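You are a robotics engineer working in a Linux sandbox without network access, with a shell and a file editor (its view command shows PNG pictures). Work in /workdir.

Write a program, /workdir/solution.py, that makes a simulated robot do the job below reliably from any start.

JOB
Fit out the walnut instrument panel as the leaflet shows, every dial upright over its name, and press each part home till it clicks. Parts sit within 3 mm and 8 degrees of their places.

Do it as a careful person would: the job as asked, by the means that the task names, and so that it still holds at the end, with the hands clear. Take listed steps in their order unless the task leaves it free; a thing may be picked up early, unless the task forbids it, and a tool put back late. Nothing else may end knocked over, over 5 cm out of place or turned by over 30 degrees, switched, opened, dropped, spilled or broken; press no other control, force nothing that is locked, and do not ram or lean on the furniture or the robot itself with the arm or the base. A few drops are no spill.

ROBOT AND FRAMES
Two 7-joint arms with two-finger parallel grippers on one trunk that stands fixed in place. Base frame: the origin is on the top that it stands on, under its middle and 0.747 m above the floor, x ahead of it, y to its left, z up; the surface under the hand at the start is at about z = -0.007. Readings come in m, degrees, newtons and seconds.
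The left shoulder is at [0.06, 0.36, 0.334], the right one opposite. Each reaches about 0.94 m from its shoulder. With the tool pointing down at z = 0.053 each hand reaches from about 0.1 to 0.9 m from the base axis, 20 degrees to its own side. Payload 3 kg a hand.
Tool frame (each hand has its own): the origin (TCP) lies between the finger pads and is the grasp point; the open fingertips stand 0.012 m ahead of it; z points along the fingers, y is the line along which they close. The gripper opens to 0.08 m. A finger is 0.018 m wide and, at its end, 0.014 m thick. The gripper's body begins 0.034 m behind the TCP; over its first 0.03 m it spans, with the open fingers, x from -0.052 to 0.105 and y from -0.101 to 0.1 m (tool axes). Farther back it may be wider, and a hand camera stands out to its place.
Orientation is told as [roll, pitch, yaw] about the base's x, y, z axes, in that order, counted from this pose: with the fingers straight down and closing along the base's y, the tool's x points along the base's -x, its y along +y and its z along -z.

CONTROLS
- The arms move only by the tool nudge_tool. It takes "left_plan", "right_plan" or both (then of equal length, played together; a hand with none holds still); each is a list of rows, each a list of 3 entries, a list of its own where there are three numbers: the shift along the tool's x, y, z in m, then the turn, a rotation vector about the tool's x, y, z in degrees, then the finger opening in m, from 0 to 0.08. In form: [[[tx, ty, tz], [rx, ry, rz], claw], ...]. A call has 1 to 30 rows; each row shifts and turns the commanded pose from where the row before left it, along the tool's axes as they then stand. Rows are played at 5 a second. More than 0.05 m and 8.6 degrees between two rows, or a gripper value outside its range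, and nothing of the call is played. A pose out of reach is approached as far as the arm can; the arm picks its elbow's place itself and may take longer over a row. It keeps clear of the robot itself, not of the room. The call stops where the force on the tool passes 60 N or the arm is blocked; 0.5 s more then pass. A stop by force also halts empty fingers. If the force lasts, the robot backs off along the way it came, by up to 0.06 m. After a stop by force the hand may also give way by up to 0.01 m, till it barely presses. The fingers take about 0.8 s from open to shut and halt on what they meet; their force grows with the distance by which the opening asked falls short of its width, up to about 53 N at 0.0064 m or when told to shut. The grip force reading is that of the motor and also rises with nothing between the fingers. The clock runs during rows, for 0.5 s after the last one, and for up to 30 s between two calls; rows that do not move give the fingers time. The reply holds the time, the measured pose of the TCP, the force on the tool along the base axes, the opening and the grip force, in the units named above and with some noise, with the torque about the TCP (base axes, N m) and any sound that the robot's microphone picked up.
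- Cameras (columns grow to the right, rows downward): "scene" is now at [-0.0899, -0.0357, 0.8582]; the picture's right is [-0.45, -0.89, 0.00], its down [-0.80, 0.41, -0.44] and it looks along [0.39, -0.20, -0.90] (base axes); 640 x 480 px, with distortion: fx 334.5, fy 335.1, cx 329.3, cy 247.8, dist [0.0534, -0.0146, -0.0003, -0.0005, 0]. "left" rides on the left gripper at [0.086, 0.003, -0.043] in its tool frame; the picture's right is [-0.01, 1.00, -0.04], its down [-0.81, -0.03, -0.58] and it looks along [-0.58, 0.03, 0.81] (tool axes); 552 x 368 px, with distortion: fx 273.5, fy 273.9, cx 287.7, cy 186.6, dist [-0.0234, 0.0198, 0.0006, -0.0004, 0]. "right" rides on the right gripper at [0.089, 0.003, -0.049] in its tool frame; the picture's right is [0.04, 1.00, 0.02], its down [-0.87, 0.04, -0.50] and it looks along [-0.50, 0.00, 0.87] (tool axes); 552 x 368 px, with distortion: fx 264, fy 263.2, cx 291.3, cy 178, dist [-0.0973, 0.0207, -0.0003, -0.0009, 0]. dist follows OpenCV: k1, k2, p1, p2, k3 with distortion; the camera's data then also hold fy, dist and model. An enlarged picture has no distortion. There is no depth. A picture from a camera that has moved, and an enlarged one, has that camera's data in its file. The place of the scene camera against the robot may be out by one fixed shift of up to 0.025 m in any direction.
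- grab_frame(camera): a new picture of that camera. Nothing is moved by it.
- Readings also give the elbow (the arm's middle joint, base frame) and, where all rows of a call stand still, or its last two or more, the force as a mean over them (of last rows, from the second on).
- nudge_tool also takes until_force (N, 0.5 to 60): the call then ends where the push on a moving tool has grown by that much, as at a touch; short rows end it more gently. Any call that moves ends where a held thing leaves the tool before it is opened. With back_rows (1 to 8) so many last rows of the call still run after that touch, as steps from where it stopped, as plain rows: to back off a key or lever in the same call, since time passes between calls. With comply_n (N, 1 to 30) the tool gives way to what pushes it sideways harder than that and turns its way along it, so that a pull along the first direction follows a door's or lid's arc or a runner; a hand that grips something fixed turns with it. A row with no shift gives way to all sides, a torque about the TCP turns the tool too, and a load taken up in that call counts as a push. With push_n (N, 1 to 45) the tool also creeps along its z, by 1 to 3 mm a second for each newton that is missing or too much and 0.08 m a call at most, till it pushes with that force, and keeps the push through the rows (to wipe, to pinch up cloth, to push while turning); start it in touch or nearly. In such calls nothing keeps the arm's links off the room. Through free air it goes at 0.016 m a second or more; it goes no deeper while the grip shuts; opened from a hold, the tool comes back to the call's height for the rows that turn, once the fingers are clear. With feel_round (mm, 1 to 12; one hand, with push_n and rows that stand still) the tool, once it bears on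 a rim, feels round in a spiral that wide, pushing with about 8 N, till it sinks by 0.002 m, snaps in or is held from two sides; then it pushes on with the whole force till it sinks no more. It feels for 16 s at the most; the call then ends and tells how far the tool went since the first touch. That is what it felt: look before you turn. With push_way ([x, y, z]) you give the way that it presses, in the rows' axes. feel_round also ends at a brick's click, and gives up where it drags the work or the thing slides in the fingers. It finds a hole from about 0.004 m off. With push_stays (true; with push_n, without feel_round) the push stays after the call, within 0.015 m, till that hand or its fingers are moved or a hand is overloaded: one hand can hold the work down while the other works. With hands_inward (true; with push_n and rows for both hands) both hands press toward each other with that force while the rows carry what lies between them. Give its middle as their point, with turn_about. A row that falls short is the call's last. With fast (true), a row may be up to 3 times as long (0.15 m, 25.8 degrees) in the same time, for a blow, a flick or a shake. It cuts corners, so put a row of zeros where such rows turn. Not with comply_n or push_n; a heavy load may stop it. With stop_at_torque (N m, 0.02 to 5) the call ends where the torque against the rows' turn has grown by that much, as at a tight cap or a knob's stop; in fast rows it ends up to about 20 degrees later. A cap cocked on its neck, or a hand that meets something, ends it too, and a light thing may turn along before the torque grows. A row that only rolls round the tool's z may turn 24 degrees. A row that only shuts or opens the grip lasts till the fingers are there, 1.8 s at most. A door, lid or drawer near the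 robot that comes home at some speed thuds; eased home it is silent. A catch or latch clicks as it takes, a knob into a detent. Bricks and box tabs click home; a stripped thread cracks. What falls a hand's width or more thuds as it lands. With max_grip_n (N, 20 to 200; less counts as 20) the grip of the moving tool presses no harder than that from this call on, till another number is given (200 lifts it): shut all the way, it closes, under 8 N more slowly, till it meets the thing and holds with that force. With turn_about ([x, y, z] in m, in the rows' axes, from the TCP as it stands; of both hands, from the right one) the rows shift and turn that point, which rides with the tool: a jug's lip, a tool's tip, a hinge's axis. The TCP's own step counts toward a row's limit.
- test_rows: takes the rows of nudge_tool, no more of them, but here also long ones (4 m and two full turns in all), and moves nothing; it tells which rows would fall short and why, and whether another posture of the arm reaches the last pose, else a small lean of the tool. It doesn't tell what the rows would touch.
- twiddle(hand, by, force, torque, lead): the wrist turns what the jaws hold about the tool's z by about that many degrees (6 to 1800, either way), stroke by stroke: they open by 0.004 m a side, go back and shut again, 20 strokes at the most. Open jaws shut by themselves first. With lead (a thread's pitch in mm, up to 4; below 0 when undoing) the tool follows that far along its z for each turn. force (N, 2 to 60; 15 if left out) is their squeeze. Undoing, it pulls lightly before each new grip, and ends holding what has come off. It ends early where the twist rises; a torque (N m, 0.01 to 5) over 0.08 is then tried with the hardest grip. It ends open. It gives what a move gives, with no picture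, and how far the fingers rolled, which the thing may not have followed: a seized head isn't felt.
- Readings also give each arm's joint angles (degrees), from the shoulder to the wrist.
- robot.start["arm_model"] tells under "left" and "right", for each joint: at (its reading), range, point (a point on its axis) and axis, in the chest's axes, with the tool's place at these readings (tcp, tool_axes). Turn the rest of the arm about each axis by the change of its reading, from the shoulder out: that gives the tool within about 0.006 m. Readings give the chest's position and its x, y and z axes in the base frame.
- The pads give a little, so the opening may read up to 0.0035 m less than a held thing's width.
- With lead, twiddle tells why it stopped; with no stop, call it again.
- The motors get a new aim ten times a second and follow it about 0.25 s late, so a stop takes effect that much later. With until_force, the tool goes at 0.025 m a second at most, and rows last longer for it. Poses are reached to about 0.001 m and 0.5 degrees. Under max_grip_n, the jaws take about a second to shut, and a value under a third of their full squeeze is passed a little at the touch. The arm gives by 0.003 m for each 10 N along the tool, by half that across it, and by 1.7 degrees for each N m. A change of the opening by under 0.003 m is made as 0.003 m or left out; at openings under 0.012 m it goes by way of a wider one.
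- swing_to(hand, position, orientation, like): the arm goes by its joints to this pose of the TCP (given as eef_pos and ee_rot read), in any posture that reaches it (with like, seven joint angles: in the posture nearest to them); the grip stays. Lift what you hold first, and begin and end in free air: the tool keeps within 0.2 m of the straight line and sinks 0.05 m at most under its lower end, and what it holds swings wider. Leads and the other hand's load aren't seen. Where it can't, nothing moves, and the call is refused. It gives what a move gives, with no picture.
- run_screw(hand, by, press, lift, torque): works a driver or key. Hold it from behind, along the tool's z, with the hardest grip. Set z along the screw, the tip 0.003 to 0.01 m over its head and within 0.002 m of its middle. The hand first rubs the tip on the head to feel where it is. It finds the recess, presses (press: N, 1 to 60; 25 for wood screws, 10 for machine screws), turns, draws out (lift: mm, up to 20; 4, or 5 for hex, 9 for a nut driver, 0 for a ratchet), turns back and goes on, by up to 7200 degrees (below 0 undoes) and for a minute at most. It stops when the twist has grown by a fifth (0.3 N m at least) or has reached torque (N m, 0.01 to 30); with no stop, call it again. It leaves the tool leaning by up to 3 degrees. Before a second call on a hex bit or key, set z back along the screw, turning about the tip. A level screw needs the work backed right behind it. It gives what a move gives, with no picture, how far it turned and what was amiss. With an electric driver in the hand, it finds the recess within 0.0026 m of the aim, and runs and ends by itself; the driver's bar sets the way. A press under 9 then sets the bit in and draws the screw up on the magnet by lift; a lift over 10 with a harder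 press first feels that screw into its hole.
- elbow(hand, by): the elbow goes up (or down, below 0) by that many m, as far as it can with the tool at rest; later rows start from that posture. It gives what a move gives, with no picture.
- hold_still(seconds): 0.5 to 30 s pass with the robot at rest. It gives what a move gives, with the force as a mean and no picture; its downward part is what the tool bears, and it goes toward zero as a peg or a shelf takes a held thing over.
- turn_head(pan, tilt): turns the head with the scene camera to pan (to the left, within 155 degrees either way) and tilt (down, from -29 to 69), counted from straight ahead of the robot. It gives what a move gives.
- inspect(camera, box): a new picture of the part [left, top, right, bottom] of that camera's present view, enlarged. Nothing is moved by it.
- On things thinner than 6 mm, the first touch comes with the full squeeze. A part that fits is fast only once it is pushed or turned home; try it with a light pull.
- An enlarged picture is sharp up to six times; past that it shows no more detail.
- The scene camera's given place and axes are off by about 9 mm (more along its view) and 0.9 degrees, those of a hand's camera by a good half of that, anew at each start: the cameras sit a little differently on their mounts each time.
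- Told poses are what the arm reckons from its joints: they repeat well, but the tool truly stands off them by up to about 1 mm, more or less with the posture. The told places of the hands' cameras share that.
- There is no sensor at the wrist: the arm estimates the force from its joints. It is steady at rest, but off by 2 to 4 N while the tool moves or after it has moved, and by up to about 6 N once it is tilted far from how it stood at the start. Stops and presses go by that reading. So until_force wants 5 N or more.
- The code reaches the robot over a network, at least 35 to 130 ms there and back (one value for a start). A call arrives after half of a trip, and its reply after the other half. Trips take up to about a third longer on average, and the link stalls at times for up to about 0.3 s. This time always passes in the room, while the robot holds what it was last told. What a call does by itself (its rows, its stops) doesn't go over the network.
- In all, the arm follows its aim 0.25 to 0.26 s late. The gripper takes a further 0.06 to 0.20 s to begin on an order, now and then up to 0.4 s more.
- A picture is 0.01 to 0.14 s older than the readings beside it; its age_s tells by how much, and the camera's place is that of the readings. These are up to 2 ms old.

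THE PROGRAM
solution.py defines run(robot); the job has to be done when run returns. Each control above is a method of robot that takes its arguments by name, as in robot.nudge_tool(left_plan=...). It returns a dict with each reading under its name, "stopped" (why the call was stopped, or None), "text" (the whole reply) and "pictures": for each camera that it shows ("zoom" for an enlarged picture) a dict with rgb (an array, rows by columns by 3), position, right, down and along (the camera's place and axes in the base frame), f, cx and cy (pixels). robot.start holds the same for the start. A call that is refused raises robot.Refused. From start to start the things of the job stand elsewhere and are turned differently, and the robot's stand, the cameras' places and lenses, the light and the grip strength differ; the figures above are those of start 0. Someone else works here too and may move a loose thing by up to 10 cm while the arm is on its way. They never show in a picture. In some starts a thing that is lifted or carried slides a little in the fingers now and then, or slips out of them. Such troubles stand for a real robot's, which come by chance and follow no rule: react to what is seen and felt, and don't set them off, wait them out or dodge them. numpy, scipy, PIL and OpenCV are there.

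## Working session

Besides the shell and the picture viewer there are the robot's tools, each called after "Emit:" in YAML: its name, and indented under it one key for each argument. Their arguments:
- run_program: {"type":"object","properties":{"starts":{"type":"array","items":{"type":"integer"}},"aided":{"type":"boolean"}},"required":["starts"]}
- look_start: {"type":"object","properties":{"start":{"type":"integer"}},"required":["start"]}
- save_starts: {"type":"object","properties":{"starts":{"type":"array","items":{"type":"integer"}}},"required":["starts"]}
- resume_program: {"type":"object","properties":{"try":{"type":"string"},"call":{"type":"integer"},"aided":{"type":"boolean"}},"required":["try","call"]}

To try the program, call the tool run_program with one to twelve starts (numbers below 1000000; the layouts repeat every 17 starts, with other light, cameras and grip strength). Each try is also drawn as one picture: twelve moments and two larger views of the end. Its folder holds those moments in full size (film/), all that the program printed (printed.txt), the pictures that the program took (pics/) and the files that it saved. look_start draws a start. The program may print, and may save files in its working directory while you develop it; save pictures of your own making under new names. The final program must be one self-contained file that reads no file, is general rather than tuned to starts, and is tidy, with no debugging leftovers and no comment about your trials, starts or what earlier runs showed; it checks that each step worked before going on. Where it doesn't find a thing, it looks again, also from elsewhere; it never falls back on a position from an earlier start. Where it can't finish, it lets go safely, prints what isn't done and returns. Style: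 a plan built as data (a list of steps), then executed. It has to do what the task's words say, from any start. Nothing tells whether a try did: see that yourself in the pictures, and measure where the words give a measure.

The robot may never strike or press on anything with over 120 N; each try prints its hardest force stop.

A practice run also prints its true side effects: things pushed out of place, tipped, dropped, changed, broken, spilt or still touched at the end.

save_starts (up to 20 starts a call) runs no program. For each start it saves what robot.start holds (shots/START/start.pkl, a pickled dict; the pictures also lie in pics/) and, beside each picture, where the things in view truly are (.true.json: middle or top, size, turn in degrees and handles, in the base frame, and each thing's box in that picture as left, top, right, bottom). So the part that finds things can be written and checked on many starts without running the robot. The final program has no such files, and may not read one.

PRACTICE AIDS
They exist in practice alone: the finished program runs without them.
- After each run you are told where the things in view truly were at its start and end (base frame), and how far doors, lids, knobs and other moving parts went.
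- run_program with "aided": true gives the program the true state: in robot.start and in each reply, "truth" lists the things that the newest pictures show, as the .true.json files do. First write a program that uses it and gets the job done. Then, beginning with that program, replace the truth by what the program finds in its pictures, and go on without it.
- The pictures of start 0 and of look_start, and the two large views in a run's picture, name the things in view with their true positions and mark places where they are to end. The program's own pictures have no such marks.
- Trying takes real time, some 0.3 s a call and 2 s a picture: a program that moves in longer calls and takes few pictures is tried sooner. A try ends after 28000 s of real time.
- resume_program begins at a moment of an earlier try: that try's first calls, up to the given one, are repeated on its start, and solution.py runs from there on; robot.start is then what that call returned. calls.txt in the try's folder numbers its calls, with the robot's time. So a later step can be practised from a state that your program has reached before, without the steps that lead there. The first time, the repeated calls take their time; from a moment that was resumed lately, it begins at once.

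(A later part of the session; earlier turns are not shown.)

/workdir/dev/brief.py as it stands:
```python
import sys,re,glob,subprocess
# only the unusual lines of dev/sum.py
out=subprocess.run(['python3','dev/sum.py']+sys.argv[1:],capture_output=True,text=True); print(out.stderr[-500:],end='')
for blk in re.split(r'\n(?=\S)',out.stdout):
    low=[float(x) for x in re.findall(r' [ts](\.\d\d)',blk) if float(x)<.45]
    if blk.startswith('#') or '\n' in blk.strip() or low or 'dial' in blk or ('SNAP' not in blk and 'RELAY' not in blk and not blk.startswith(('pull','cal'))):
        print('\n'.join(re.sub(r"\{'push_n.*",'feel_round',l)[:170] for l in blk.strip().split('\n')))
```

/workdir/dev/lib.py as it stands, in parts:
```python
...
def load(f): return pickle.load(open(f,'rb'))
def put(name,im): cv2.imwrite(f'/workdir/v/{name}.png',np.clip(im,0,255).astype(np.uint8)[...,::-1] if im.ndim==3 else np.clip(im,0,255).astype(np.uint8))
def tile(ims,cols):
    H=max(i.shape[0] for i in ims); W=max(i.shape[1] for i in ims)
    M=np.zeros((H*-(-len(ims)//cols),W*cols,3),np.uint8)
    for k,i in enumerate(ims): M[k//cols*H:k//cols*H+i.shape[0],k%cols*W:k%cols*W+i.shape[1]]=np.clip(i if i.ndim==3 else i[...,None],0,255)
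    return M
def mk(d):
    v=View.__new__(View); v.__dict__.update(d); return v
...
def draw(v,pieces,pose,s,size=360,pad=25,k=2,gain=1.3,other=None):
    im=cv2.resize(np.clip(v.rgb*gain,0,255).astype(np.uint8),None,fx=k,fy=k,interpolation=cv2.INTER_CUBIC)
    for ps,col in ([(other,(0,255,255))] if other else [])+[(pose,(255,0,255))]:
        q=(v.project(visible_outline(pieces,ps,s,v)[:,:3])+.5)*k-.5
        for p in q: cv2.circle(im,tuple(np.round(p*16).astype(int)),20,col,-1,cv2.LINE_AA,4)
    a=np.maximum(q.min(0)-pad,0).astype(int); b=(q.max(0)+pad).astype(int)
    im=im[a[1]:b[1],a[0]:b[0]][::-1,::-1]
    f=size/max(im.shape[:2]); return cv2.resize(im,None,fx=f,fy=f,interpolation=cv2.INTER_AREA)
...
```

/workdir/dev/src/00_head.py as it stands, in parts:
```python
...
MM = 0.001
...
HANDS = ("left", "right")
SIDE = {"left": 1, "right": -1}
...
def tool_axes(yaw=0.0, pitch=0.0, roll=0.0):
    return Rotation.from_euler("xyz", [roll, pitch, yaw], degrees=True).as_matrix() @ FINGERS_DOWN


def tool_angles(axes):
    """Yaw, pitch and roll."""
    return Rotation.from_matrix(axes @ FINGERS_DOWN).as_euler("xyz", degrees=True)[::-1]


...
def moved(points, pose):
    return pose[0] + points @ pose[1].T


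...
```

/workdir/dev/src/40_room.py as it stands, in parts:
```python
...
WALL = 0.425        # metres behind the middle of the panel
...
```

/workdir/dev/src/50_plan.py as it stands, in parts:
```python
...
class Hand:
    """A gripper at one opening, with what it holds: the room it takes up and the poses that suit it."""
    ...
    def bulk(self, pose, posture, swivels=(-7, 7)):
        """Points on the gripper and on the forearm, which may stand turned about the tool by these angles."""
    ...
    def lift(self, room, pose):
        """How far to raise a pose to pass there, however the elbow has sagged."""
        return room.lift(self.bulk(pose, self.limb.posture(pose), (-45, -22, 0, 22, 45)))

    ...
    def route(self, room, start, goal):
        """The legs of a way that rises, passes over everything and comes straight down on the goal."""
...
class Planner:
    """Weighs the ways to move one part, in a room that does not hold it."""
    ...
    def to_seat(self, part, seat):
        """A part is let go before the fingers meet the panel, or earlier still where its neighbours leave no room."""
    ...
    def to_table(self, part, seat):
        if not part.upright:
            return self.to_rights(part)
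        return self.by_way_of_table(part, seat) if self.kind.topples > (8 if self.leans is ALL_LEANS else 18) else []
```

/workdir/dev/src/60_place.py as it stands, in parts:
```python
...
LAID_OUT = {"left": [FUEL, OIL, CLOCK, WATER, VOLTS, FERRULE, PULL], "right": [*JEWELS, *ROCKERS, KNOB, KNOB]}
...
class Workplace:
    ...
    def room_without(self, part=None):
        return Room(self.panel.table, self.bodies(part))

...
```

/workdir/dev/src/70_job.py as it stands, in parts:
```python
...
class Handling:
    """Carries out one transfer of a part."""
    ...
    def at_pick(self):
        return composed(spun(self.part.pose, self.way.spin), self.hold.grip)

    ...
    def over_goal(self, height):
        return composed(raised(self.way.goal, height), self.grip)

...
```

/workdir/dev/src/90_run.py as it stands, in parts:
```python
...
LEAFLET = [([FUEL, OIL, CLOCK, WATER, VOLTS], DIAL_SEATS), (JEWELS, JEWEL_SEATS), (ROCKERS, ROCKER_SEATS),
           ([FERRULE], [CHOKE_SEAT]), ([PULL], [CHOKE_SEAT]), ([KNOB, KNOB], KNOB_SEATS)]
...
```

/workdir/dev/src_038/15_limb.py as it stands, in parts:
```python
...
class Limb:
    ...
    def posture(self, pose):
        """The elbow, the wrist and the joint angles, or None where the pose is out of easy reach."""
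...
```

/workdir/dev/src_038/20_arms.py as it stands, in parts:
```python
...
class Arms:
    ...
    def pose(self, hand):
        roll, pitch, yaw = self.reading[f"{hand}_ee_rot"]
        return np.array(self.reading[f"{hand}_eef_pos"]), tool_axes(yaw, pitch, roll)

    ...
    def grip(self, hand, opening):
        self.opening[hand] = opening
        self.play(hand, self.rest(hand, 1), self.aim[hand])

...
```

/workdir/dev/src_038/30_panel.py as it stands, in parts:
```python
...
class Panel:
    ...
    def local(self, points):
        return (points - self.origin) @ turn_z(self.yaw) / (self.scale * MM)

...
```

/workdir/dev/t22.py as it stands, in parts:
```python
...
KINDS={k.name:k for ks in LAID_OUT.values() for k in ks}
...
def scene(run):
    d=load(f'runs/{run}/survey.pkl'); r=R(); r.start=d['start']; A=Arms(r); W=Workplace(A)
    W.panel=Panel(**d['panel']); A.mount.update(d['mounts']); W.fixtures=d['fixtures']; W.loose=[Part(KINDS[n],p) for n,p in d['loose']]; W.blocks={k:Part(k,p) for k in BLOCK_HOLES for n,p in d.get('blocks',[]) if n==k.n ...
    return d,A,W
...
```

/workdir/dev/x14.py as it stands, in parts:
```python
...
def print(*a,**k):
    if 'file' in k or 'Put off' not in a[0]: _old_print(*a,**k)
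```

```bash
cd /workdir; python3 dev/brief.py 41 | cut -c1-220
```

```text
# runs/041_start44
green jewel -190 R c4.6 g0/40 t.92 t.92 t.91 t.91 c.23 c.84 [-0.2 -0.4 2.3][0 -0.1 0] !c17.5 SNAP@c(-0.0001, -0.0005, -0.0008)
   !! no hand can bring the red jewel to its seat
black rocker 57 R c4.4 g90/40 t.80 t.80 t.72 t.76 c.66 c.71 SNAP@p(-6 -1 42)
   !! no hand can bring the black rocker to its seat
   !! no hand can bring the black rocker to its seat
black rocker 114 R RELAY c9.2 g34/-14 t.65 [-0.4 1.6 0][0 0 -2.0] t.65 [-0.4 1.6 0][0 0 -2.0] t.34 [-0.5 1.4 0][0 0 -0.1] t.40
knob -174 R c0.6 g0/0 t.56 t.56 t.48 t.74 c.36 c.42 !c1.8 SNAP@p(0 -9 23)
   !! no hand can bring the knob to its seat
# runs/041_start45
black rocker 57 R c4.2 g90/30 t.74 t.74 t.73 t.73 c.58 c.57 SNAP@p(-5 0 28)
   !! no hand can bring the black rocker to its seat
ferrule 0 L c3.1 g0/35 t.77 t.77 t.93 t.84 c.69 c.68 SNAP@p(-2 6 40)
   !! no hand can bring the choke pull to its seat
   !! no hand can bring the choke pull to its seat
pull 0 L c8.4 g0/-26 t.57 t.57 t.43 [-1.0 -2.0 0][0 0 0] t.47 c.72 c.79 [0.5 0 -0.2][0 2.6 0] !c25.4
   *check_hold 760.8 l n2 [275.5 -286.7 89.3] [-135 -26 1]  F[-0 3 2] w20.2/22 feel_round
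# runs/041_start46
cal {'left': 128, 'right': 139} [326.6 12.2 70.9] -87.57 1.0681
   !! no hand can bring the fuel gauge to its seat
oil -76 L c0.6 g0/0 t.84 t.84 t.86 t.84 c.68 c.70 s.85 SNAP@p(-4 3 39)
   !! no hand can bring the clock to its seat
water 76 L c0.2 g0/0 t.85 t.85 t.01 dial -14.0/0.13
   !! the water gauge is not where it was
   note: examine water gauge [558 430 20] 0 -> FOUND 0 0.64/0 0.64/0 TRUE water gauge d[-0 0 23] yaw -105.0/-105 tilt 0 looked, missing []
water 76 L c0.3 g105/0 t.80 t.80 t.80 t.81
   *insert 272.0 l n32 [558.9 428.1 117.8] [-1 -0 -0] e[179.1 494.7 -8.6] F[1 -0 -1] w24.9/0  stopped in row 6 (left hand): the held thing left the tool; the com
   !! the left hand was stopped in row 6 (left hand): the held thing left the tool
   note: examine water gauge [557 428 20] 0 -> FOUND 0 0.65/0 0.65/0 0.16/0 TRUE water gauge d[-0 0 23] yaw -101.0/-102 tilt 0 looked, missing []
fuel -152 R c9.0 g15/35 t.72 t.72 t.66 t.71
   *insert 429.5 r n20 [306.8 283.1 134.1] [-59 35 0] e[-62.2 106.9 9.3] F[-2 1 0] w0.0/44  stopped in row 12 (right hand): the held thing left the tool; the com
   !! the right hand was stopped in row 12 (right hand): the held thing left the tool
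   note: examine fuel gauge [337 326 25] 84 -> FOUND 80 0.59/80 0.48/85 0.23/86 0.23/180 TRUE fuel gauge d[-1 0 46] yaw -39.0/42 tilt 80 looked, missing []
fuel -152 L RELAY c7.8 g0/-54
   note: tilt 80 -> 18, lean 26 -> -36 to [524 357 44] t.65 t.65 t.69 t.63
   note: examine fuel gauge [530 360 25] 18 -> FOUND 0 0.58/0 0.47/180 0.26/15 0.25/78 TRUE fuel gauge d[1 1 14] yaw 172.0/-150 tilt 0
green jewel -190 R c4.2 g0/40 t.89 t.89 t.91 t.87 c.84 c.80 [-0.6 0.1 2.1][0 0 0] SNAP@p(-1 0 1)
   !! no hand can bring the red jewel to its seat
blue jewel -38 R c4.0 g0/35 t.86 t.86 t.87 t.85 c.77 c.76 SNAP@p(-2 1 0)
   !! no hand can bring the yellow jewel to its seat
   !! no hand can bring the orange jewel to its seat
   !! no hand can bring the green jewel to its seat
black rocker 57 R c4.5 g0/30 t.77 t.77 t.72 t.67 c.45 c.56 !c10.2
   *check_hold 963.9 r n2 [272.8 -51.5 86.2] [92 29 -0]  F[-1 -0 -0] w36.4/57 feel_round
black rocker 114 R RELAY c6.0 g0/-22 t.57 [-1.3 1.5 0][0 0 -0.5] t.57 [-1.3 1.5 0][0 0 -0.5] t.34 t.35
# runs/041_start47
black rocker -114 R c0.6 g90/0 t.70 t.70 t.69 t.71 c.47 c.49 !c9.8
   *check_hold 596.7 r n2 [250.0 -62.1 75.1] [2 0 -0]  F[1 1 0] w23.8/41 feel_round
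red rocker -57 R c1.9 g90/16 t.81 t.81 t.83 t.80 c.66 c.73 SNAP@p(-3 -5 23)
   !! no hand can bring the black rocker to its seat
   !! no hand can bring the black rocker to its seat
black rocker 57 R c7.1 g0/40 t.48 [-0.1 -1.3 0][0 0 4.8] t.48 [-0.1 -1.3 0][0 0 4.8] t.61 t.59 c.60 c.65 !c10.0
   *check_hold 684.8 r n2 [255.5 -238.4 77.9] [92 40 -0]  F[2 -0 -0] w35.1/41 feel_round
   !! no hand can bring the black rocker to its seat
black rocker 114 R RELAY c17.0 g45/38/9 t.64 t.64 t.62 t.63
   !! the fingers did not close on the black rocker
   note: examine black rocker [550 -463 7] 0 -> FOUND 0 0.73/0 0.73/0 0.42/180 0.31/81 TRUE black dash rocker d[1 -1 17] yaw -147.0/32 tilt 0 looked, missing []
black rocker 114 R c4.2 g90/38 t.81 t.81 t.64 t.72 c.39 c.51 !c9.1
   *check_hold 824.2 r n2 [257.6 -296.7 77.9] [2 37 -0]  F[0 -1 -1] w23.8/41 feel_round
pull 0 L c0.1 g0/0 t.64 t.64 t.47 t.59 c.26 c.39 !c34.7
   *check_hold 896.3 l n2 [253.5 -179.9 87.6] [-58 0 -1]  F[-1 3 2] w21.5/41 feel_round
knob -174 R c1.0 g0/0 t.62 t.62 t.69 t.61 c.55 c.56 SNAP@p(2 0 0)
   !! no hand can bring the knob to its seat
knob 174 R c3.9 g0/45 t.39 [2.2 0.7 0][0 0 0] t.39 [2.2 0.7 0][0 0 0] t.37 t.33 c.26 c.38 [-0.4 -0.4 -2.5][0 -1.8 0] !c9.4 SNAP@c(0.0017, 0.0009, -0.0104)
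# runs/041_start48
water 76 L c0.5 g30/0 t.81 t.81 t.00 dial -149.0/0.17
   !! the water gauge is not where it was
   note: examine water gauge [458 328 19] 0 -> FOUND 0 0.70/0 0.70/0 0.23/88 0.23/87 TRUE water gauge d[-0 -1 23] yaw -116.0/-117 tilt 0 looked, missing []
red jewel -114 R c2.9 g0/23 t.91 t.91 t.90 t.83 c.79 c.49 !c19.3
   *check_hold 455.9 r n2 [328.1 -65.0 85.5] [-8 23 -0]  F[-0 -1 0] w15.6/66 feel_round
blue jewel -38 R c3.8 g0/30 t.82 t.82 t.80 t.81 c.62 c.67 !c18.8
   *check_hold 492.2 r n2 [336.3 -140.8 86.0] [7 30 0]  F[0 0 1] w15.6/67 feel_round
red rocker -57 R c1.2 g90/8 t.88 t.88 t.87 t.86 c.66 c.64 !c9.8
   *check_hold 668.6 r n2 [288.7 -127.3 80.8] [7 7 0]  F[0 -1 1] w21.8/67 feel_round
black rocker 57 R RELAY c5.8 g-34/-15 t.60 t.60 t.39 t.40
black rocker 57 L c0.0 g90/0 t.81 t.81 t.74 t.76 c.45 c.45 SNAP@p(-3 5 20)
   !! no hand can bring the black rocker to its seat
   !! no hand can bring the black rocker to its seat
   test_rows: no right ['row 6, 7, 8, 9, 10, 11, 12, 13 (row 6: the arm is stretched; short by 0.027 m and 6.0 degrees; another posture of the arm reaches the last pose)'
black rocker 114 R RELAY c9.5 g0/-30 t.48 [-1.3 0.5 0][0 0 0.1] t.48 [-1.3 0.5 0][0 0 0.1] t.32 t.52
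   !! the fingers did not close on the black rocker
   note: examine black rocker [642 -427 14] 0 -> FOUND 0 0.70/0 0.70/0 0.35/87 0.34/87 TRUE black dash rocker d[-1 -1 17] yaw -59.0/-59 tilt 0 looked, missing []
   test_rows: no right ['row 8, 9, 10, 11, 12, 13 (row 8: the arm is stretched; short by 0.385 m and 7.0 degrees; another posture of the arm reaches the last pose)']
   test_rows: no right ['row 8, 9, 10, 11, 12, 13 (row 8: the arm is stretched; short by 0.385 m and 7.0 degrees; another posture of the arm reaches the last pose)']
# runs/041_start49
fuel -152 R c0.7 g75/0 t.79 t.79 t.00 dial -85.0/0.13
   !! the fuel gauge is not where it was
   note: examine fuel gauge [380 333 18] 0 -> FOUND 0 0.60/0 0.60/0 0.60/180 0.23/86 TRUE fuel gauge d[-1 -1 20] yaw -31.0/-31 tilt 0 looked, missing []
green jewel -190 R c1.4 g0/8 t.94 t.94 t.90 t.95 c.82 c.74 !c19.1
   *check_hold 459.5 r n2 [291.8 28.5 86.2] [-12 8 1]  F[1 1 0] w17.4/45 feel_round
red jewel -114 R c5.7 g0/30 t.79 t.79 t.88 t.77 c.46 c.84 !c20.4
   *check_hold 496.2 r n2 [294.3 -52.2 88.6] [2 30 -0]  F[2 1 -1] w17.4/44 feel_round
black rocker -114 R c2.3 g90/23 t.75 t.75 t.72 t.63 c.57 c.57 SNAP@p(2 0 1)
   !! no hand can bring the red rocker to its seat
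black rocker 57 R c3.4 g90/35 t.80 t.80 t.73 t.70 c.76 c.76 SNAP@p(1 -0 0)
   !! no hand can bring the black rocker to its seat
black rocker 114 R c4.1 g90/40 t.82 t.82 t.83 t.82 c.72 c.70 !c10.7
   *check_hold 864.2 r n2 [256.3 -300.4 85.6] [2 40 0]  F[2 2 1] w24.8/46 feel_round
pull 0 L c0.0 g0/0 t.79 t.79 t.44 t.83 c.70 c.74
knob -174 R c0.5 g0/0 t.61 t.61 t.48 t.62 c.59 c.65 !c9.2
   *check_hold 986.5 r n2 [243.6 9.8 89.8] [3 0 0]  F[1 0 2] w27.0/45 feel_round
   !! no hand can bring the knob to its seat
   !! no hand can bring the knob to its seat
# runs/041_start50
water 76 L c1.1 g15/0 t.78 t.78 t.83 t.80
   *insert 289.9 l n29 [373.3 124.6 106.4] [-80 0 0] e[33.0 421.0 -19.0] F[0 1 -2] w5.8/0  stopped in row 8 (left hand): the held thing left the tool; the comman
   !! the left hand was stopped in row 8 (left hand): the held thing left the tool
   note: examine water gauge [374 166 22] 0 -> FOUND 0 0.72/0 0.72/0 0.23/84 0.19/0 TRUE water gauge d[-0 0 22] yaw -91.0/-90 tilt 0 looked, missing []
green jewel 190 R c3.8 g0/45 t.73 t.73 t.82 t.71 c.63 c.63 !c18.7
   *check_hold 599.9 r n2 [281.3 -412.8 88.6] [-33 45 -1]  F[-1 -2 -2] w16.6/30 feel_round
black rocker -114 R c0.9 g90/8 t.83 t.83 t.78 t.78 c.27 c.53 [-0.2 0 1.4][0 0.3 0] SNAP@p(-5 -8 36)
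   !! no hand can bring the red rocker to its seat
   !! no hand can bring the black rocker to its seat
   !! no hand can bring the black rocker to its seat
red rocker -57 L c1.0 g90/0 t.88 [-0.6 -1.5 0][0 0 0] t.88 [-0.6 -1.5 0][0 0 0] t.88 t.83 c.49 c.57 !c10.7
   *check_hold 711.8 l n2 [242.5 -156.2 83.7] [178 0 0]  F[-1 -0 -0] w22.9/30 feel_round
black rocker 57 R c4.5 g90/40 t.85 [-1.5 -0.1 0][0 0 0] t.85 [-1.5 -0.1 0][0 0 0] t.84 t.84 c.52 c.49 SNAP@p(-2 -3 31)
   !! no hand can bring the black rocker to its seat
black rocker 114 R RELAY c11.4 g0/-18 t.65 t.65 t.43 [-0.9 1.6 0][0 0 0.7] t.44
black rocker 114 R c5.5 g90/46 t.88 t.88 t.86 t.86 c.61 c.72 !c10.1
   *check_hold 866.2 r n2 [237.1 -332.8 85.9] [-2 46 1]  F[2 -2 -1] w23.8/30 feel_round
knob -174 R c0.5 g0/0 t.50 t.50 t.01
   !! the knob is not where it was
   note: examine knob [503 -585 8] 0 -> FOUND 0 0.71/0 0.71/0 0.64/180 0.35/93 TRUE volt gauge d[-166 210 74] yaw -91.0/-92 tilt 0 looked, missing []
knob -174 R c0.6 g0/0 t.63 t.63 t.64 t.59 c.41 c.51 !c2.7 SNAP@p(0 -2 1)
   !! no hand can bring the knob to its seat
```

```bash
cd /workdir && grep -n "black rocker (114" runs/041_start48/log.txt | head; awk '/black rocker \(114/{f=1} f' runs/041_start48/log.txt | head -40 | cut -c1-260; cat dev/t22.py dev/t26.py dev/t24.py; cat dev/src/15_limb.py
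```

```text
522:== black rocker (114, -53) right RELAY cost 9.5 grip [0 -30 0] spin 169 from [643 -428 30] width 33.9
== black rocker (114, -53) right RELAY cost 9.5 grip [0 -30 0] spin 169 from [643 -428 30] width 33.9
  take
   768.8 r n21 [643.7 -427.7 157.1] [110 -30 -0] e[0.3 -0.1 0.1] F[-1 -2 -1] w47.3/0   
   elbow off 0.16 [ 115.7  -47.8 -120.8  105.2  -15.5   63.9 -111.1]
   measure take [-1.3 0.5 0.0] [0.0 -0.0 0.1] share 0.48 TRUE black dash rocker d[1 -1 1] yaw -58.0/-58 tilt 0
   measure take [-1.3 0.5 0.0] [0.0 -0.0 0.1] share 0.48 TRUE black dash rocker d[1 -1 1] yaw -58.0/-58 tilt 0
   772.5 r n8 [643.3 -427.5 64.8] [110 -30 -0] e[-0.1 0.1 -0.4] F[-0 -0 1] w47.3/0   
   elbow off 0.13 [ 131.7  -46.9 -141.   104.9   -4.    54.1 -122.3]
   elbow off 0.09 [ 141.6  -42.3 -152.   104.8    7.3   54.3 -129.6]
   measure take [-0.3 0.9 0.0] [0.0 -0.0 -1.7] share 0.32 TRUE black dash rocker d[1 -2 1] yaw -58.0/-60 tilt 0
   measure take [0.2 -0.4 0.9] [-0.0 0.0 0.2] share 0.52 TRUE black dash rocker d[1 -0 -0] yaw -58.0/-58 tilt 0
   777.1 r n14 [642.2 -428.9 27.3] [111 -30 0] e[-0.1 -1.3 1.1] F[-1 -1 0] w47.3/0 {'until_force': 8.0}  
   778.6 r n1 [641.8 -428.9 27.5] [111 -30 0] e[-0.4 -0.7 0.8] F[-2 -3 3] w35.4/67   
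!! TROUBLE the fingers did not close on the black rocker
  back_off
   779.6 r n1 [641.9 -429.0 26.4] [111 -30 0] e[-0.1 -0.4 -0.7] F[-1 -2 0] w48.6/0   
   780.9 r n4 [642.3 -428.6 67.3] [111 -30 0] e[0.3 0.2 0.5] F[-1 -1 -0] w48.6/0   
   788.8 r n33 [637.3 -451.4 466.6] [7 22 -0] e[-0.3 1.7 -0.6] F[-1 -2 1] w79.9/0   
   elbow off 0.12 [ 38.   44.6 -80.2  64.2  31.  119.3 -38.5]
   793.9 r n11 [653.4 -394.9 467.4] [-38 22 0] e[-0.3 0.4 0.2] F[0 -2 1] w79.9/0   
   797.6 r n15 [632.0 -342.8 467.5] [37 22 -0] e[0.1 0.5 0.3] F[-0 -2 -0] w79.9/0   
   800.2 r n9 [633.2 -478.9 467.3] [7 22 0] e[-0.6 -0.2 0.1] F[-0 -0 -0] w79.9/0   
   804.3 r n15 [663.2 -455.5 170.0] [-52 12 -0] e[0.5 0.3 0.4] F[-0 -2 1] w79.9/0   
   808.9 r n19 [660.0 -483.2 179.6] [-67 22 0] e[0.1 -0.2 -0.3] F[-2 -0 0] w79.9/0   
   elbow off 0.05 [  5.7  31.7 -25.8  98.6  31.5  71.5  32.9]
   811.6 r n5 [659.7 -482.9 161.1] [-67 22 0] e[-0.2 0.1 0.1] F[-0 -2 -0] w79.9/0   
   elbow off 0.03 [ -4.7  31.  -13.1  99.9  25.3  66.7  36.3]
   815.1 r n10 [617.2 -523.8 118.3] [-82 48 -0] e[0.4 0.1 -0.6] F[0 -2 0] w79.9/0   
   820.7 r n24 [631.1 -444.4 172.6] [53 -8 -0] e[0.3 -0.6 0.2] F[0 -2 -1] w79.9/0   
   note: examine black rocker [642 -427 14] 0 -> FOUND 0 0.70/0 0.70/0 0.35/87 0.34/87 TRUE black dash rocker d[-1 -1 17] yaw -59.0/-59 tilt 0
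   looked round [642 -428 15] [('black rocker', '[642 -428 30]')] missing []
   test_rows: no right ['row 8, 9, 10, 11, 12, 13 (row 8: the arm is stretched; short by 0.385 m and 7.0 degrees; another posture of the arm reaches the last pose)']
   test_rows: no right ['row 8, 9, 10, 11, 12, 13 (row 8: the arm is stretched; short by 0.385 m and 7.0 degrees; another posture of the arm reaches the last pose)']
   845.4 r n17 [309.9 -431.0 700.8] [0 18 0] e[-0.1 -1.0 0.8] F[-1 -1 -0] w79.9/0   
== choke ferrule (0, -53) left direct cost 0.3 grip [0 0 0] spin 30 from [327 109 46] width 21.9
  take
   850.3 l n19 [326.9 110.1 174.1] [-53 0 -0] e[-0.2 1.1 -0.8] F[1 1 0] w33.0/0   
   measure take [-0.1 -0.6 0.0] [-0.0 -0.0 0.0] share 0.74 TRUE cream choke pull d[-19 36 8] yaw 78.0/-83 tilt 0
   measure take [-0.1 -0.6 0.0] [-0.0 -0.0 0.0] share 0.74 TRUE cream choke pull d[-19 36 8] yaw 78.0/-83 tilt 0
   852.6 l n8 [326.7 109.7 78.4] [-53 0 0] e[-0.4 0.7 0.2] F[-0 0 1] w33.0/0   
# usage: t22.py run hand x y z yaw pitch ... : orthophoto + height map + hand footprint
exec(open('/workdir/dev/lib.py').read())
KINDS={k.name:k for ks in LAID_OUT.values() for k in ks}
class R: pass
def scene(run):
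    d=load(f'runs/{run}/survey.pkl'); r=R(); r.start=d['start']; A=Arms(r); W=Workplace(A)
    W.panel=Panel(**d['panel']); A.mount.update(d['mounts']); W.fixtures=d['fixtures']; W.loose=[Part(KINDS[n],p) for n,p in d['loose']]; W.blocks={k:Part(k,p) for k in BLOCK_HOLES for n,p in d.get('blocks',[]) if n==k.name}; W.room=W.room_without()
    return d,A,W
def picture(run,hand,pose,half=0.25):
    d,A,W=scene(run); P=W.panel; c=pose[0]
    g=level_grid((c[0]-half,c[0]+half),(c[1]-half,c[1]+half),P.table,MM)
    im=ortho([mk(v) for v in d['views']],g)*1.3
    h=(W.room.layers[0][W.room.cells(g.reshape(-1,3))].reshape(g.shape[:2])-P.table)
    hm=cv2.applyColorMap(np.clip(h*1200,0,255).astype(np.uint8),cv2.COLORMAP_TURBO)[...,::-1].astype(float)
    H=Hand(A,hand,0.04); post=H.limb.posture(pose)
    for p in H.bulk(pose,post)[::3]:
        i,j=((p-g[0,0])[:2]/MM).astype(int)
        if 0<=i<len(g) and 0<=j<g.shape[1]: im[i,j]=hm[i,j]=(255,255,255)
    for p in d['points']:
        i,j=((p-g[0,0])[:2]/MM).astype(int)
        if 0<=i<len(g) and 0<=j<g.shape[1]: hm[i,j]=cv2.applyColorMap(np.uint8([[np.clip((p[2]-P.table)*1200,0,255)]]),cv2.COLORMAP_TURBO)[0,0,::-1]*0.7
    return [im[::-1,::-1],hm[::-1,::-1]]
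if __name__=='__main__' and len(sys.argv)>3:
    a=sys.argv[1:]; ims=[]
    for k in range(0,len(a),7):
        v=list(map(float,a[k+2:k+7])); ims+=picture(a[k],a[k+1],(np.array(v[:3])*MM,tool_axes(*v[3:])))
    put('a',tile(ims,2))
# why is a pick impossible: t26.py run kindname hand
import sys; _a=sys.argv[1:]; sys.argv=['']
exec(open('/workdir/dev/t22.py').read())
d,A,W=scene(_a[0]); kind=KINDS[_a[1]]; name=_a[2]; P=W.panel
part=[p for p in W.loose if p.kind is kind][int(_a[3]) if len(_a)>3 else 0]; room=W.room_without(part)
seat=[s for ks,ss in LEAFLET for k,s in zip(ks,ss) if k is kind][0]
def why(H,pose):
    r=apart(H.limb.flange(pose),H.limb.shoulder)
    if r<=.285: return '  <'
    if r>=.78: return '  >'
    po=H.limb.posture(pose)
    if po is None: return '  p'
    s=H.limb.slack(po[2])
    if s[6]<12: return '  7'.replace('7','j')
    if s[3:].min()<5: return ' J%d'%(4+s[3:].argmin())
    if np.isinf(room.crowding(moved(H.points,pose))): return '  h'
    if np.isinf(room.crowding(H.bulk(pose,po))): return '  f'
    return '%3d'%round(H.strain(room,pose))
H=Hand(A,name,2*kind.radius*P.scale*MM+TO_TAKE)
for title,pose in (('pick',part.pose),('seat',seat_pose(kind,seat,P))):
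    print(title,pose[0].round(3)); print('    '+''.join('%3d'%(y//10) for y in range(-180,180,10)))
    for lean in eval(os.environ.get("LEANS","(-22,-15,-8,0,8,16,23,30,40,45,52,60)")):
        print('%3d '%lean+''.join(why(H,composed((pose[0],np.eye(3)),grip_at(kind.holds[0]*P.scale*MM,y,lean))) for y in range(-180,180,10)))
# offline planner check on the surveys of real runs
import sys; _a=sys.argv[1:]; sys.argv=['']
exec(open('/workdir/dev/t22.py').read())
def tag(g):
    y,p,r=tool_angles(g.hold.grip[1]); sk=wrap(g.spin,g.part.kind.symmetry or 15)
    return '%s%d%s%s:%.1f'%(g.hand[0].upper()+('t%d/'%round(y) if g.part.kind.symmetry==180 else ''),round(p),'r%d'%round(r) if abs(r)>1 else '','s%d'%sk if sk else '',g.cost)
def old(L):
    d=survey(L);P=d['panel']; r=R(); r.start=d['start']; A=Arms(r); W=Workplace(A); W.panel=P
    KN=dict(KINDS,**{k.name:k for k in BLOCK_HOLES})
    for n,p in load(f'v/parts{L}.pkl'):
        if 'block' in n: W.blocks[KN[n]]=Part(KN[n],p)
        else: W.loose.append(Part(KN[n],p))
    W.furnish(load(f'v/pts{L}.pkl'),d['wide']['left']+d['wide']['right']); return d,A,W
Handling.in_reach=lambda s:True
for run in _a:
    d,A,W=scene(run) if '_' in run else old(int(run)); F=Fitter(A.robot); F.arms,F.place=A,W; out=[]; t0=time.time()
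    for st in make_plan()[1:]:
        kind,seat=st.arguments
        if not any(p.kind is kind for p in W.loose): out.append('MISSING '+kind.name); continue
        try:
            H=F.choose(kind,seat,True); direct=H.way.seat; part=H.part
            if H.way.cost>5 or not direct: out.append('%s %s%s'%(kind.name.split()[-1],'' if direct else 'relay ',tag(H.way)))
        except Trouble:
            part=[p for p in W.loose if p.kind is kind][0]; out.append('NONE!! %s %s'%(kind.name,part.pose[0].round(3)))
        W.loose.remove(part); W.fitted[kind,seat]=Part(kind,seat_pose(kind,seat,W.panel))
    print(run,'%.0fs'%(time.time()-t0),'; '.join(out),flush=True)
# ---------------------------------------------------------------- kinematics

class Limb:
    """One arm's geometry: the posture with the elbow up in which it reaches a pose of the tool."""

    def __init__(self, model, chest):
        points = np.array(model["point"]) + chest
        self.joint_axes = unit(np.array(model["axis"]))
        self.at, self.limits = np.array(model["at"]), np.array(model["range"])
        self.shoulder = points[0]
        self.upper, self.fore = np.linalg.norm(points[3] - points[0]), np.linalg.norm(points[4] - points[3])
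        self.upper_skew = np.arccos(abs(self.joint_axes[2] @ unit(points[3] - points[0])))
        self.fore_skew = np.arccos(abs(self.joint_axes[4] @ unit(points[4] - points[3])))
        tool = np.array(model["tool_axes"])
        wrist = (points[4] - chest - model["tcp"]) @ tool
        self.length, self.offset = -wrist[2], np.hypot(*wrist[:2])
        self.tool_x = tool[:, 0]
        lines = self.lines(points[3], points[4], unit(tool[:, :2] @ wrist[:2]), tool[:, 2])
        self.signs = np.sign(np.sum(lines * self.joint_axes[1:], -1))[:, None]

    def lines(self, elbow, wrist, outward, along):
        """The directions of joints two to seven in a posture."""
        upper, fore = unit(elbow - self.shoulder), unit(elbow - wrist)
        hinge = unit(np.cross(upper, wrist - elbow))
        upper = upper * np.cos(self.upper_skew) - np.cross(hinge, upper) * np.sin(self.upper_skew)
        fore = fore * np.cos(self.fore_skew) + np.cross(hinge, fore) * np.sin(self.fore_skew)
        second = unit(np.cross(UP, upper) + 1e-3 * hinge)
        return np.array([second * np.sign(second @ hinge), upper, hinge, fore, np.cross(along, outward), along])

    def joints_for(self, lines, tool_x):
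        wanted = np.vstack([lines * self.signs, tool_x])
        known = np.vstack([self.joint_axes, self.tool_x])
        turns = []
        for index in range(7):
            axis, now, then = known[index], known[index + 1], wanted[index]
            turns.append(np.arctan2(np.cross(now, then) @ axis, now @ then))
            known = known @ turn_about(axis * turns[-1]).T
        middle = self.limits.mean(1)
        return middle + wrap(self.at + np.degrees(turns) - middle)

    def flange(self, pose):
        return pose[0] - self.length * pose[1][:, 2]

    def drawn_in(self, pose, radius):
        """The pose shifted till the flange is no farther than this from the shoulder."""
        out = (self.flange(pose) - self.shoulder) * [1, 1, 0]
        return pose[0] + unit(out) * min(np.linalg.norm(out), radius) - out, pose[1]

    def posture(self, pose):
        """The elbow, the wrist and the joint angles, or None where the pose is out of easy reach."""
        axes = pose[1]
        swivel = np.radians(np.arange(0, 360, 2.0))[:, None]
        outward = np.cos(swivel) * axes[:, 0] + np.sin(swivel) * axes[:, 1]
        wrist = self.flange(pose) + self.offset * outward
        span = np.linalg.norm(self.shoulder - wrist, axis=1, keepdims=True)
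        back = (self.shoulder - wrist) / span
        corner = np.arccos(np.clip((span ** 2 + self.fore ** 2 - self.upper ** 2) / (2 * span * self.fore), -1, 1))
        flat, steep = np.sum(back * outward, 1, keepdims=True), -back @ axes[:, 2:]
        cosine = np.cos(corner + self.fore_skew) / np.hypot(flat, steep)
        rise = np.arctan2(steep, flat) + np.arccos(np.clip(cosine, -1, 1))
        fore = np.cos(rise) * outward - np.sin(rise) * axes[:, 2]
        aside = unit(fore - back * np.sum(fore * back, 1, keepdims=True))
        elbow = wrist + self.fore * (np.cos(corner) * back + np.sin(corner) * aside)
        upright = np.sum(aside * unit(UP - back * back[:, 2:]), 1)
        usable = (np.abs(cosine) < 1) & (span > 0.226) & (span < self.upper + self.fore - 0.012) & (flat > 0)
        merit = np.where(usable[:, 0], upright, -1)
        best = merit.argmax()
        if merit[best] < 0.85:
            return None
        lines = self.lines(elbow[best], wrist[best], outward[best], axes[:, 2])
        return elbow[best], wrist[best], self.joints_for(lines, axes[:, 0])

    def slack(self, joints):
        """How far each joint is from its nearer stop, in degrees."""
        return np.minimum(joints - self.limits[:, 0], self.limits[:, 1] - joints)
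```

View /workdir/runs/041_start48/film.png

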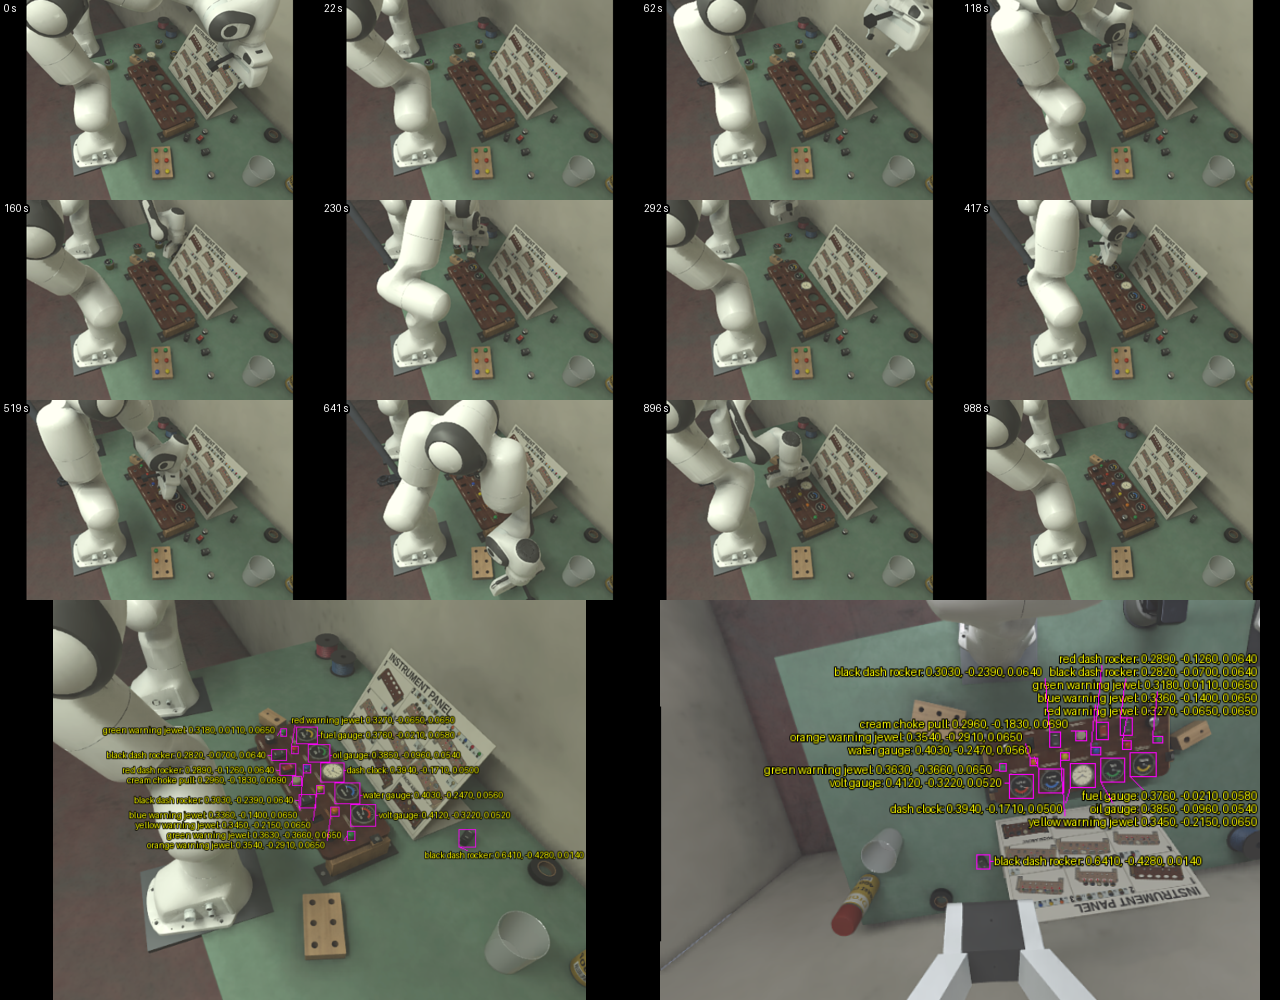

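```bash
cd /workdir && cat > dev/t32.py <<'EOF'
# routes of the best ways for one part: t32.py run kind x y
import sys; _a=sys.argv[1:]; sys.argv=['']
exec(open('/workdir/dev/t22.py').read())
d,A,W=scene(_a[0]); kind=KINDS[_a[1]]; P=W.panel
part=max([p for p in W.loose if p.kind is kind],key=lambda p:p.pose[0][0]); W.loose=[part]; room=W.room_without(part)
seat=[s for ks,ss in LEAFLET for k,s in zip(ks,ss) if k is kind][-1]
print(part.pose[0],P.local(part.pose[0]),'wall v',WALL/P.scale/MM)
for h in HANDS: A.aim[h]=(np.array([0.31, 0.3 * SIDE[h], 0.2]), tool_axes(0, 18))
pl=Planner(A,room,P,kind,True); t0=time.time()
ways=sorted(pl.to_seat(part,seat)+pl.to_table(part,seat),key=lambda w:w.cost); print(len(ways),time.time()-t0)
for w in ways[:14]:
    H=Handling(W,w); hand=Hand(A,w.hand,w.hold.opening); g=H.at_pick(); o=[]
    for s,e in ((A.aim[w.hand],g),(g,H.over_goal(0))):
        o.append(max(p[0][2] for p in hand.route(room,s,e)[1]))
    post=hand.limb.posture(g)
    print('%.1f'%w.cost,w.hand,bool(w.seat),tool_angles(w.hold.grip[1]).round(),w.spin,'tool',tool_angles(g[1]).round(),'crowns',np.round(o,2),'lift at pick',[round(room.lift(hand.bulk(g,post,(s,))),2) for s in (-45,-22,0,22,45)],'hand %.2f'%room.lift(moved(hand.points,g)),'v %.0f'%P.local(hand.bulk(g,post))[:,1].max())
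EOF
python3 dev/t32.py 041_start48 "black rocker"; python3 dev/t32.py 041_start49 knob;  tail -12 runs/041_start49/log.txt | cut -c1-200
```

```text
[ 0.6434 -0.4276  0.0303] [285.1547 263.6371 -37.6   ] wall v 426.1271616628549
37 3.3479859828948975
9.3 right False [  0. -30.   0.] 169 tool [110. -30.   0.] crowns [0.23 0.25] lift at pick [np.float64(0.17), np.float64(0.05), np.float64(0.05), np.float64(0.05), np.float64(0.05)] hand 0.05 v 382
9.3 right False [-34. -30.  -0.] 180 tool [ 87. -30.   0.] crowns [0.2 0.2] lift at pick [np.float64(0.02), np.float64(0.02), np.float64(0.03), np.float64(0.02), np.float64(0.02)] hand 0.02 v 366
9.4 right False [ 0. 58.  0.] 0 tool [-59.  58.  -0.] crowns [1.03 1.03] lift at pick [np.float64(1.01), np.float64(1.01), np.float64(0.16), np.float64(0.16), np.float64(0.19)] hand 0.16 v 407
9.7 right False [-34. -30.  -0.] 180 tool [ 87. -30.   0.] crowns [0.2 0.2] lift at pick [np.float64(0.02), np.float64(0.02), np.float64(0.03), np.float64(0.02), np.float64(0.02)] hand 0.02 v 366
9.7 right False [ 0. 58.  0.] -11 tool [-70.  58.  -0.] crowns [0.96 0.96] lift at pick [np.float64(0.94), np.float64(0.16), np.float64(0.13), np.float64(0.13), np.float64(0.13)] hand 0.13 v 390
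9.7 right False [  0. -30.   0.] 169 tool [110. -30.   0.] crowns [0.23 0.25] lift at pick [np.float64(0.17), np.float64(0.05), np.float64(0.05), np.float64(0.05), np.float64(0.05)] hand 0.05 v 382
9.7 right False [ 0. 62.  0.] -11 tool [-70.  62.  -0.] crowns [0.98 0.98] lift at pick [np.float64(0.96), np.float64(0.17), np.float64(0.02), np.float64(0.02), np.float64(0.07)] hand 0.02 v 391
9.8 right False [ 0. 54.  0.] -11 tool [-70.  54.  -0.] crowns [0.95 0.95] lift at pick [np.float64(0.93), np.float64(0.16), np.float64(0.14), np.float64(0.14), np.float64(0.14)] hand 0.14 v 389
9.8 right False [-45. -30.   0.] 180 tool [ 76. -30.  -0.] crowns [0.2  0.17] lift at pick [np.float64(0.02), np.float64(0.02), np.float64(0.03), np.float64(0.02), np.float64(0.02)] hand 0.02 v 362
9.8 right False [  0. -30.   0.] 169 tool [110. -30.   0.] crowns [0.23 0.19] lift at pick [np.float64(0.17), np.float64(0.05), np.float64(0.05), np.float64(0.05), np.float64(0.05)] hand 0.05 v 382
9.8 right False [ 0. 54.  0.] -11 tool [-70.  54.  -0.] crowns [0.95 0.95] lift at pick [np.float64(0.93), np.float64(0.16), np.float64(0.14), np.float64(0.14), np.float64(0.14)] hand 0.14 v 389
9.8 right False [ 0. 58.  0.] 0 tool [-59.  58.  -0.] crowns [1.03 1.03] lift at pick [np.float64(1.01), np.float64(1.01), np.float64(0.16), np.float64(0.16), np.float64(0.19)] hand 0.16 v 407
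9.9 right False [-34. -30.  -0.] 180 tool [ 87. -30.   0.] crowns [0.2  0.16] lift at pick [np.float64(0.02), np.float64(0.02), np.float64(0.03), np.float64(0.02), np.float64(0.02)] hand 0.02 v 366
9.9 right False [ 0. 62.  0.] 0 tool [-59.  62.  -0.] crowns [1.04 1.04] lift at pick [np.float64(1.02), np.float64(1.02), np.float64(0.17), np.float64(0.17), np.float64(0.2)] hand 0.17 v 412
[ 0.5875 -0.4759  0.0137] [290.1255 248.1743 -52.8   ] wall v 394.36497895222794
9 2.538447856903076
6.0 right True [ 0. 50.  0.] 30.0 tool [-58.  50.  -0.] crowns [1.12 1.12] lift at pick [np.float64(1.1), np.float64(1.1), np.float64(0.17), np.float64(0.17), np.float64(0.17)] hand 0.17 v 387
6.1 right True [ 0. 50.  0.] 30.0 tool [-58.  50.  -0.] crowns [1.12 1.12] lift at pick [np.float64(1.1), np.float64(1.1), np.float64(0.17), np.float64(0.17), np.float64(0.17)] hand 0.17 v 387
6.1 right True [ 0. 50.  0.] 30.0 tool [-58.  50.  -0.] crowns [1.12 1.12] lift at pick [np.float64(1.1), np.float64(1.1), np.float64(0.17), np.float64(0.17), np.float64(0.17)] hand 0.17 v 387
11.4 right False [ 0. 50.  0.] 30.0 tool [-58.  50.  -0.] crowns [1.12 1.12] lift at pick [np.float64(1.1), np.float64(1.1), np.float64(0.17), np.float64(0.17), np.float64(0.17)] hand 0.17 v 387
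11.5 right False [ 0. 50.  0.] 30.0 tool [-58.  50.  -0.] crowns [1.12 1.12] lift at pick [np.float64(1.1), np.float64(1.1), np.float64(0.17), np.float64(0.17), np.float64(0.17)] hand 0.17 v 387
11.5 right False [ 0. 50.  0.] 15.0 tool [-73.  50.  -0.] crowns [1.04 1.06] lift at pick [np.float64(1.03), np.float64(0.17), np.float64(0.15), np.float64(0.15), np.float64(0.15)] hand 0.15 v 365
13.4 right False [ 0. 54.  0.] 0.0 tool [-88.  54.  -0.] crowns [1.03 1.04] lift at pick [np.float64(1.02), np.float64(0.15), np.float64(0.15), np.float64(0.15), np.float64(0.15)] hand 0.15 v 344
13.4 right False [ 0. 54.  0.] 0.0 tool [-88.  54.  -0.] crowns [1.03 1.05] lift at pick [np.float64(1.02), np.float64(0.15), np.float64(0.15), np.float64(0.15), np.float64(0.15)] hand 0.15 v 344
13.4 right False [ 0. 54.  0.] 0.0 tool [-88.  54.  -0.] crowns [1.03 1.03] lift at pick [np.float64(1.02), np.float64(0.15), np.float64(0.15), np.float64(0.15), np.float64(0.15)] hand 0.15 v 344
   988.0 r n1 [243.6 9.7 89.8] [3 0 0] e[0.0 -0.1 0.0] F[2 0 1] w34.0/0   
   989.2 r n3 [243.9 9.2 112.3] [3 0 0] e[0.3 -0.6 0.4] F[1 -1 -0] w34.0/0   
  press
   990.4 r n1 [243.9 9.3 112.2] [3 0 0] e[0.1 -0.2 0.1] F[1 -1 -0] w0.0/35   
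   991.2 r n1 [243.1 10.9 112.3] [2 -0 -0] e[0.3 0.2 0.1] F[1 1 -3] w0.0/35   
   993.0 r n7 [243.0 11.2 106.4] [2 -0 -0] e[0.2 0.5 5.1] F[2 2 -0] w0.0/35 {'until_force': 8.0} stopped in row 6 (right hand): TOUCH 
   994.2 r n3 [243.0 11.4 106.2] [2 -0 -0] e[-0.1 0.1 4.0] F[1 -2 10] w0.0/35   
   995.6 r n3 [242.8 11.3 105.6] [2 -0 0] e[-0.2 0.4 3.6] F[-2 -4 26] w0.0/34   {'heard': 'snap'}
   996.8 r n3 [242.5 11.0 120.3] [2 -0 0] e[-0.2 -0.7 -7.7] F[1 -1 -2] w0.0/34   
!! TROUBLE no hand can bring the knob to its seat
!! TROUBLE no hand can bring the knob to its seat
   1009.9 r n20 [310.5 -429.9 700.3] [-0 18 -0] e[0.5 0.1 0.3] F[1 -2 -0] w0.0/35   
```

```bash
cd /workdir; cat > /tmp/p.py <<'EOF'
exec(open('/workdir/dev/lib.py').read())
KINDS={k.name:k for ks in LAID_OUT.values() for k in ks}
f=open('runs/040_start29/measures.pkl','rb'); ims=[]; n=0
while len(ims)<4:
    try: m=pickle.load(f)
    except Exception: break
    if m['kind']=='black rocker' and m['stage']=='take' and m['result'][1]<0.25:
        n+=1
        if n in (1,2,5,12):
            v=mk(m['views'][-1]); im=draw(v,KINDS[m['kind']].head,m['result'][0],m['scale'],other=m['guess'],size=330,pad=80).copy()
            cv2.putText(im,'%.2f tilt %.0f'%(m['result'][1],np.degrees(np.arccos(m['guess'][1][2,2]))),(2,12),0,0.45,(255,255,0),1); ims.append(im)
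put('a',tile(ims,4))
EOF
python3 /tmp/p.py; LEANS="(-38,-30,-22,0,30,40,50,58,62)" python3 dev/t26.py 041_start49 knob right 1 | head -11;  LEANS="(0,)" python3 dev/t26.py 041_start49 knob right 0 | head -1
```

```text
pick [ 0.587 -0.476  0.014]
    -18-17-16-15-14-13-12-11-10 -9 -8 -7 -6 -5 -4 -3 -2 -1  0  1  2  3  4  5  6  7  8  9 10 11 12 13 14 15 16 17
-38   h  h  h  j  j  j  j  j  j  j  j  j  p J6 J6 J6 J6 J6 J6 J6 J6  h  h  h  h  h  h  h  h  h  h  h  h  h  h  h
-30   h  h  j  j  j  j  j  j  j  j  j  j  j  h  h  h  h  h  h  h  h  h  h  h  h  h  h  h  h  h  h  h  h  h  h  h
-22   h  h  j  j  j  j  j  j  j  j  j  j  j  j  j  h  h  h  h  h  h  h  h  h  f  f  f  h  h  h  h  h  h  h  h  h
  0   h  j  j  j  j  j  j  h  h  h  h  h  h  h  h  h  h  h  h  h  h  h  h  h  h  f  f  f  f  f  h  h  h  h  h  h
 30   h  h  h  h  h  h  h  h  h  h  h  h  h  h  h  h  h  h  h  h  h  h  h  h  h  h  h  h  h  h  h  j  h  h  h  h
 40  J6 J6 J6  h  h  h  h  h  h  h  h  h  h  h  h  h  h  h  h  h  h  h  h  h  h  h  h  h  h  h  p J6 J6 J6 J6 J6
 50  J6 J6 J6 J6  p  h  h  h  h  h  2  2  2  h  h  h  h  h  h  h  h  h  h  h  h  h  h  h  h  h  p J6 J6 J6 J6 J6
 58   p  j  j  p  p  h  h  h  h  h  h  h  h  h  h  h  h  h  h  h  h  h  h  h  h  h  h  h  h  h  p J6 J6  p  p  p
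 62   p  p  p  p  p  h  h  h  h  h  h  h  h  h  h  h  h  h  h  h  h  h  h  h  h  h  h  h  h  h  p  p  p  p  p  p
pick [ 0.557 -0.535  0.014]
```

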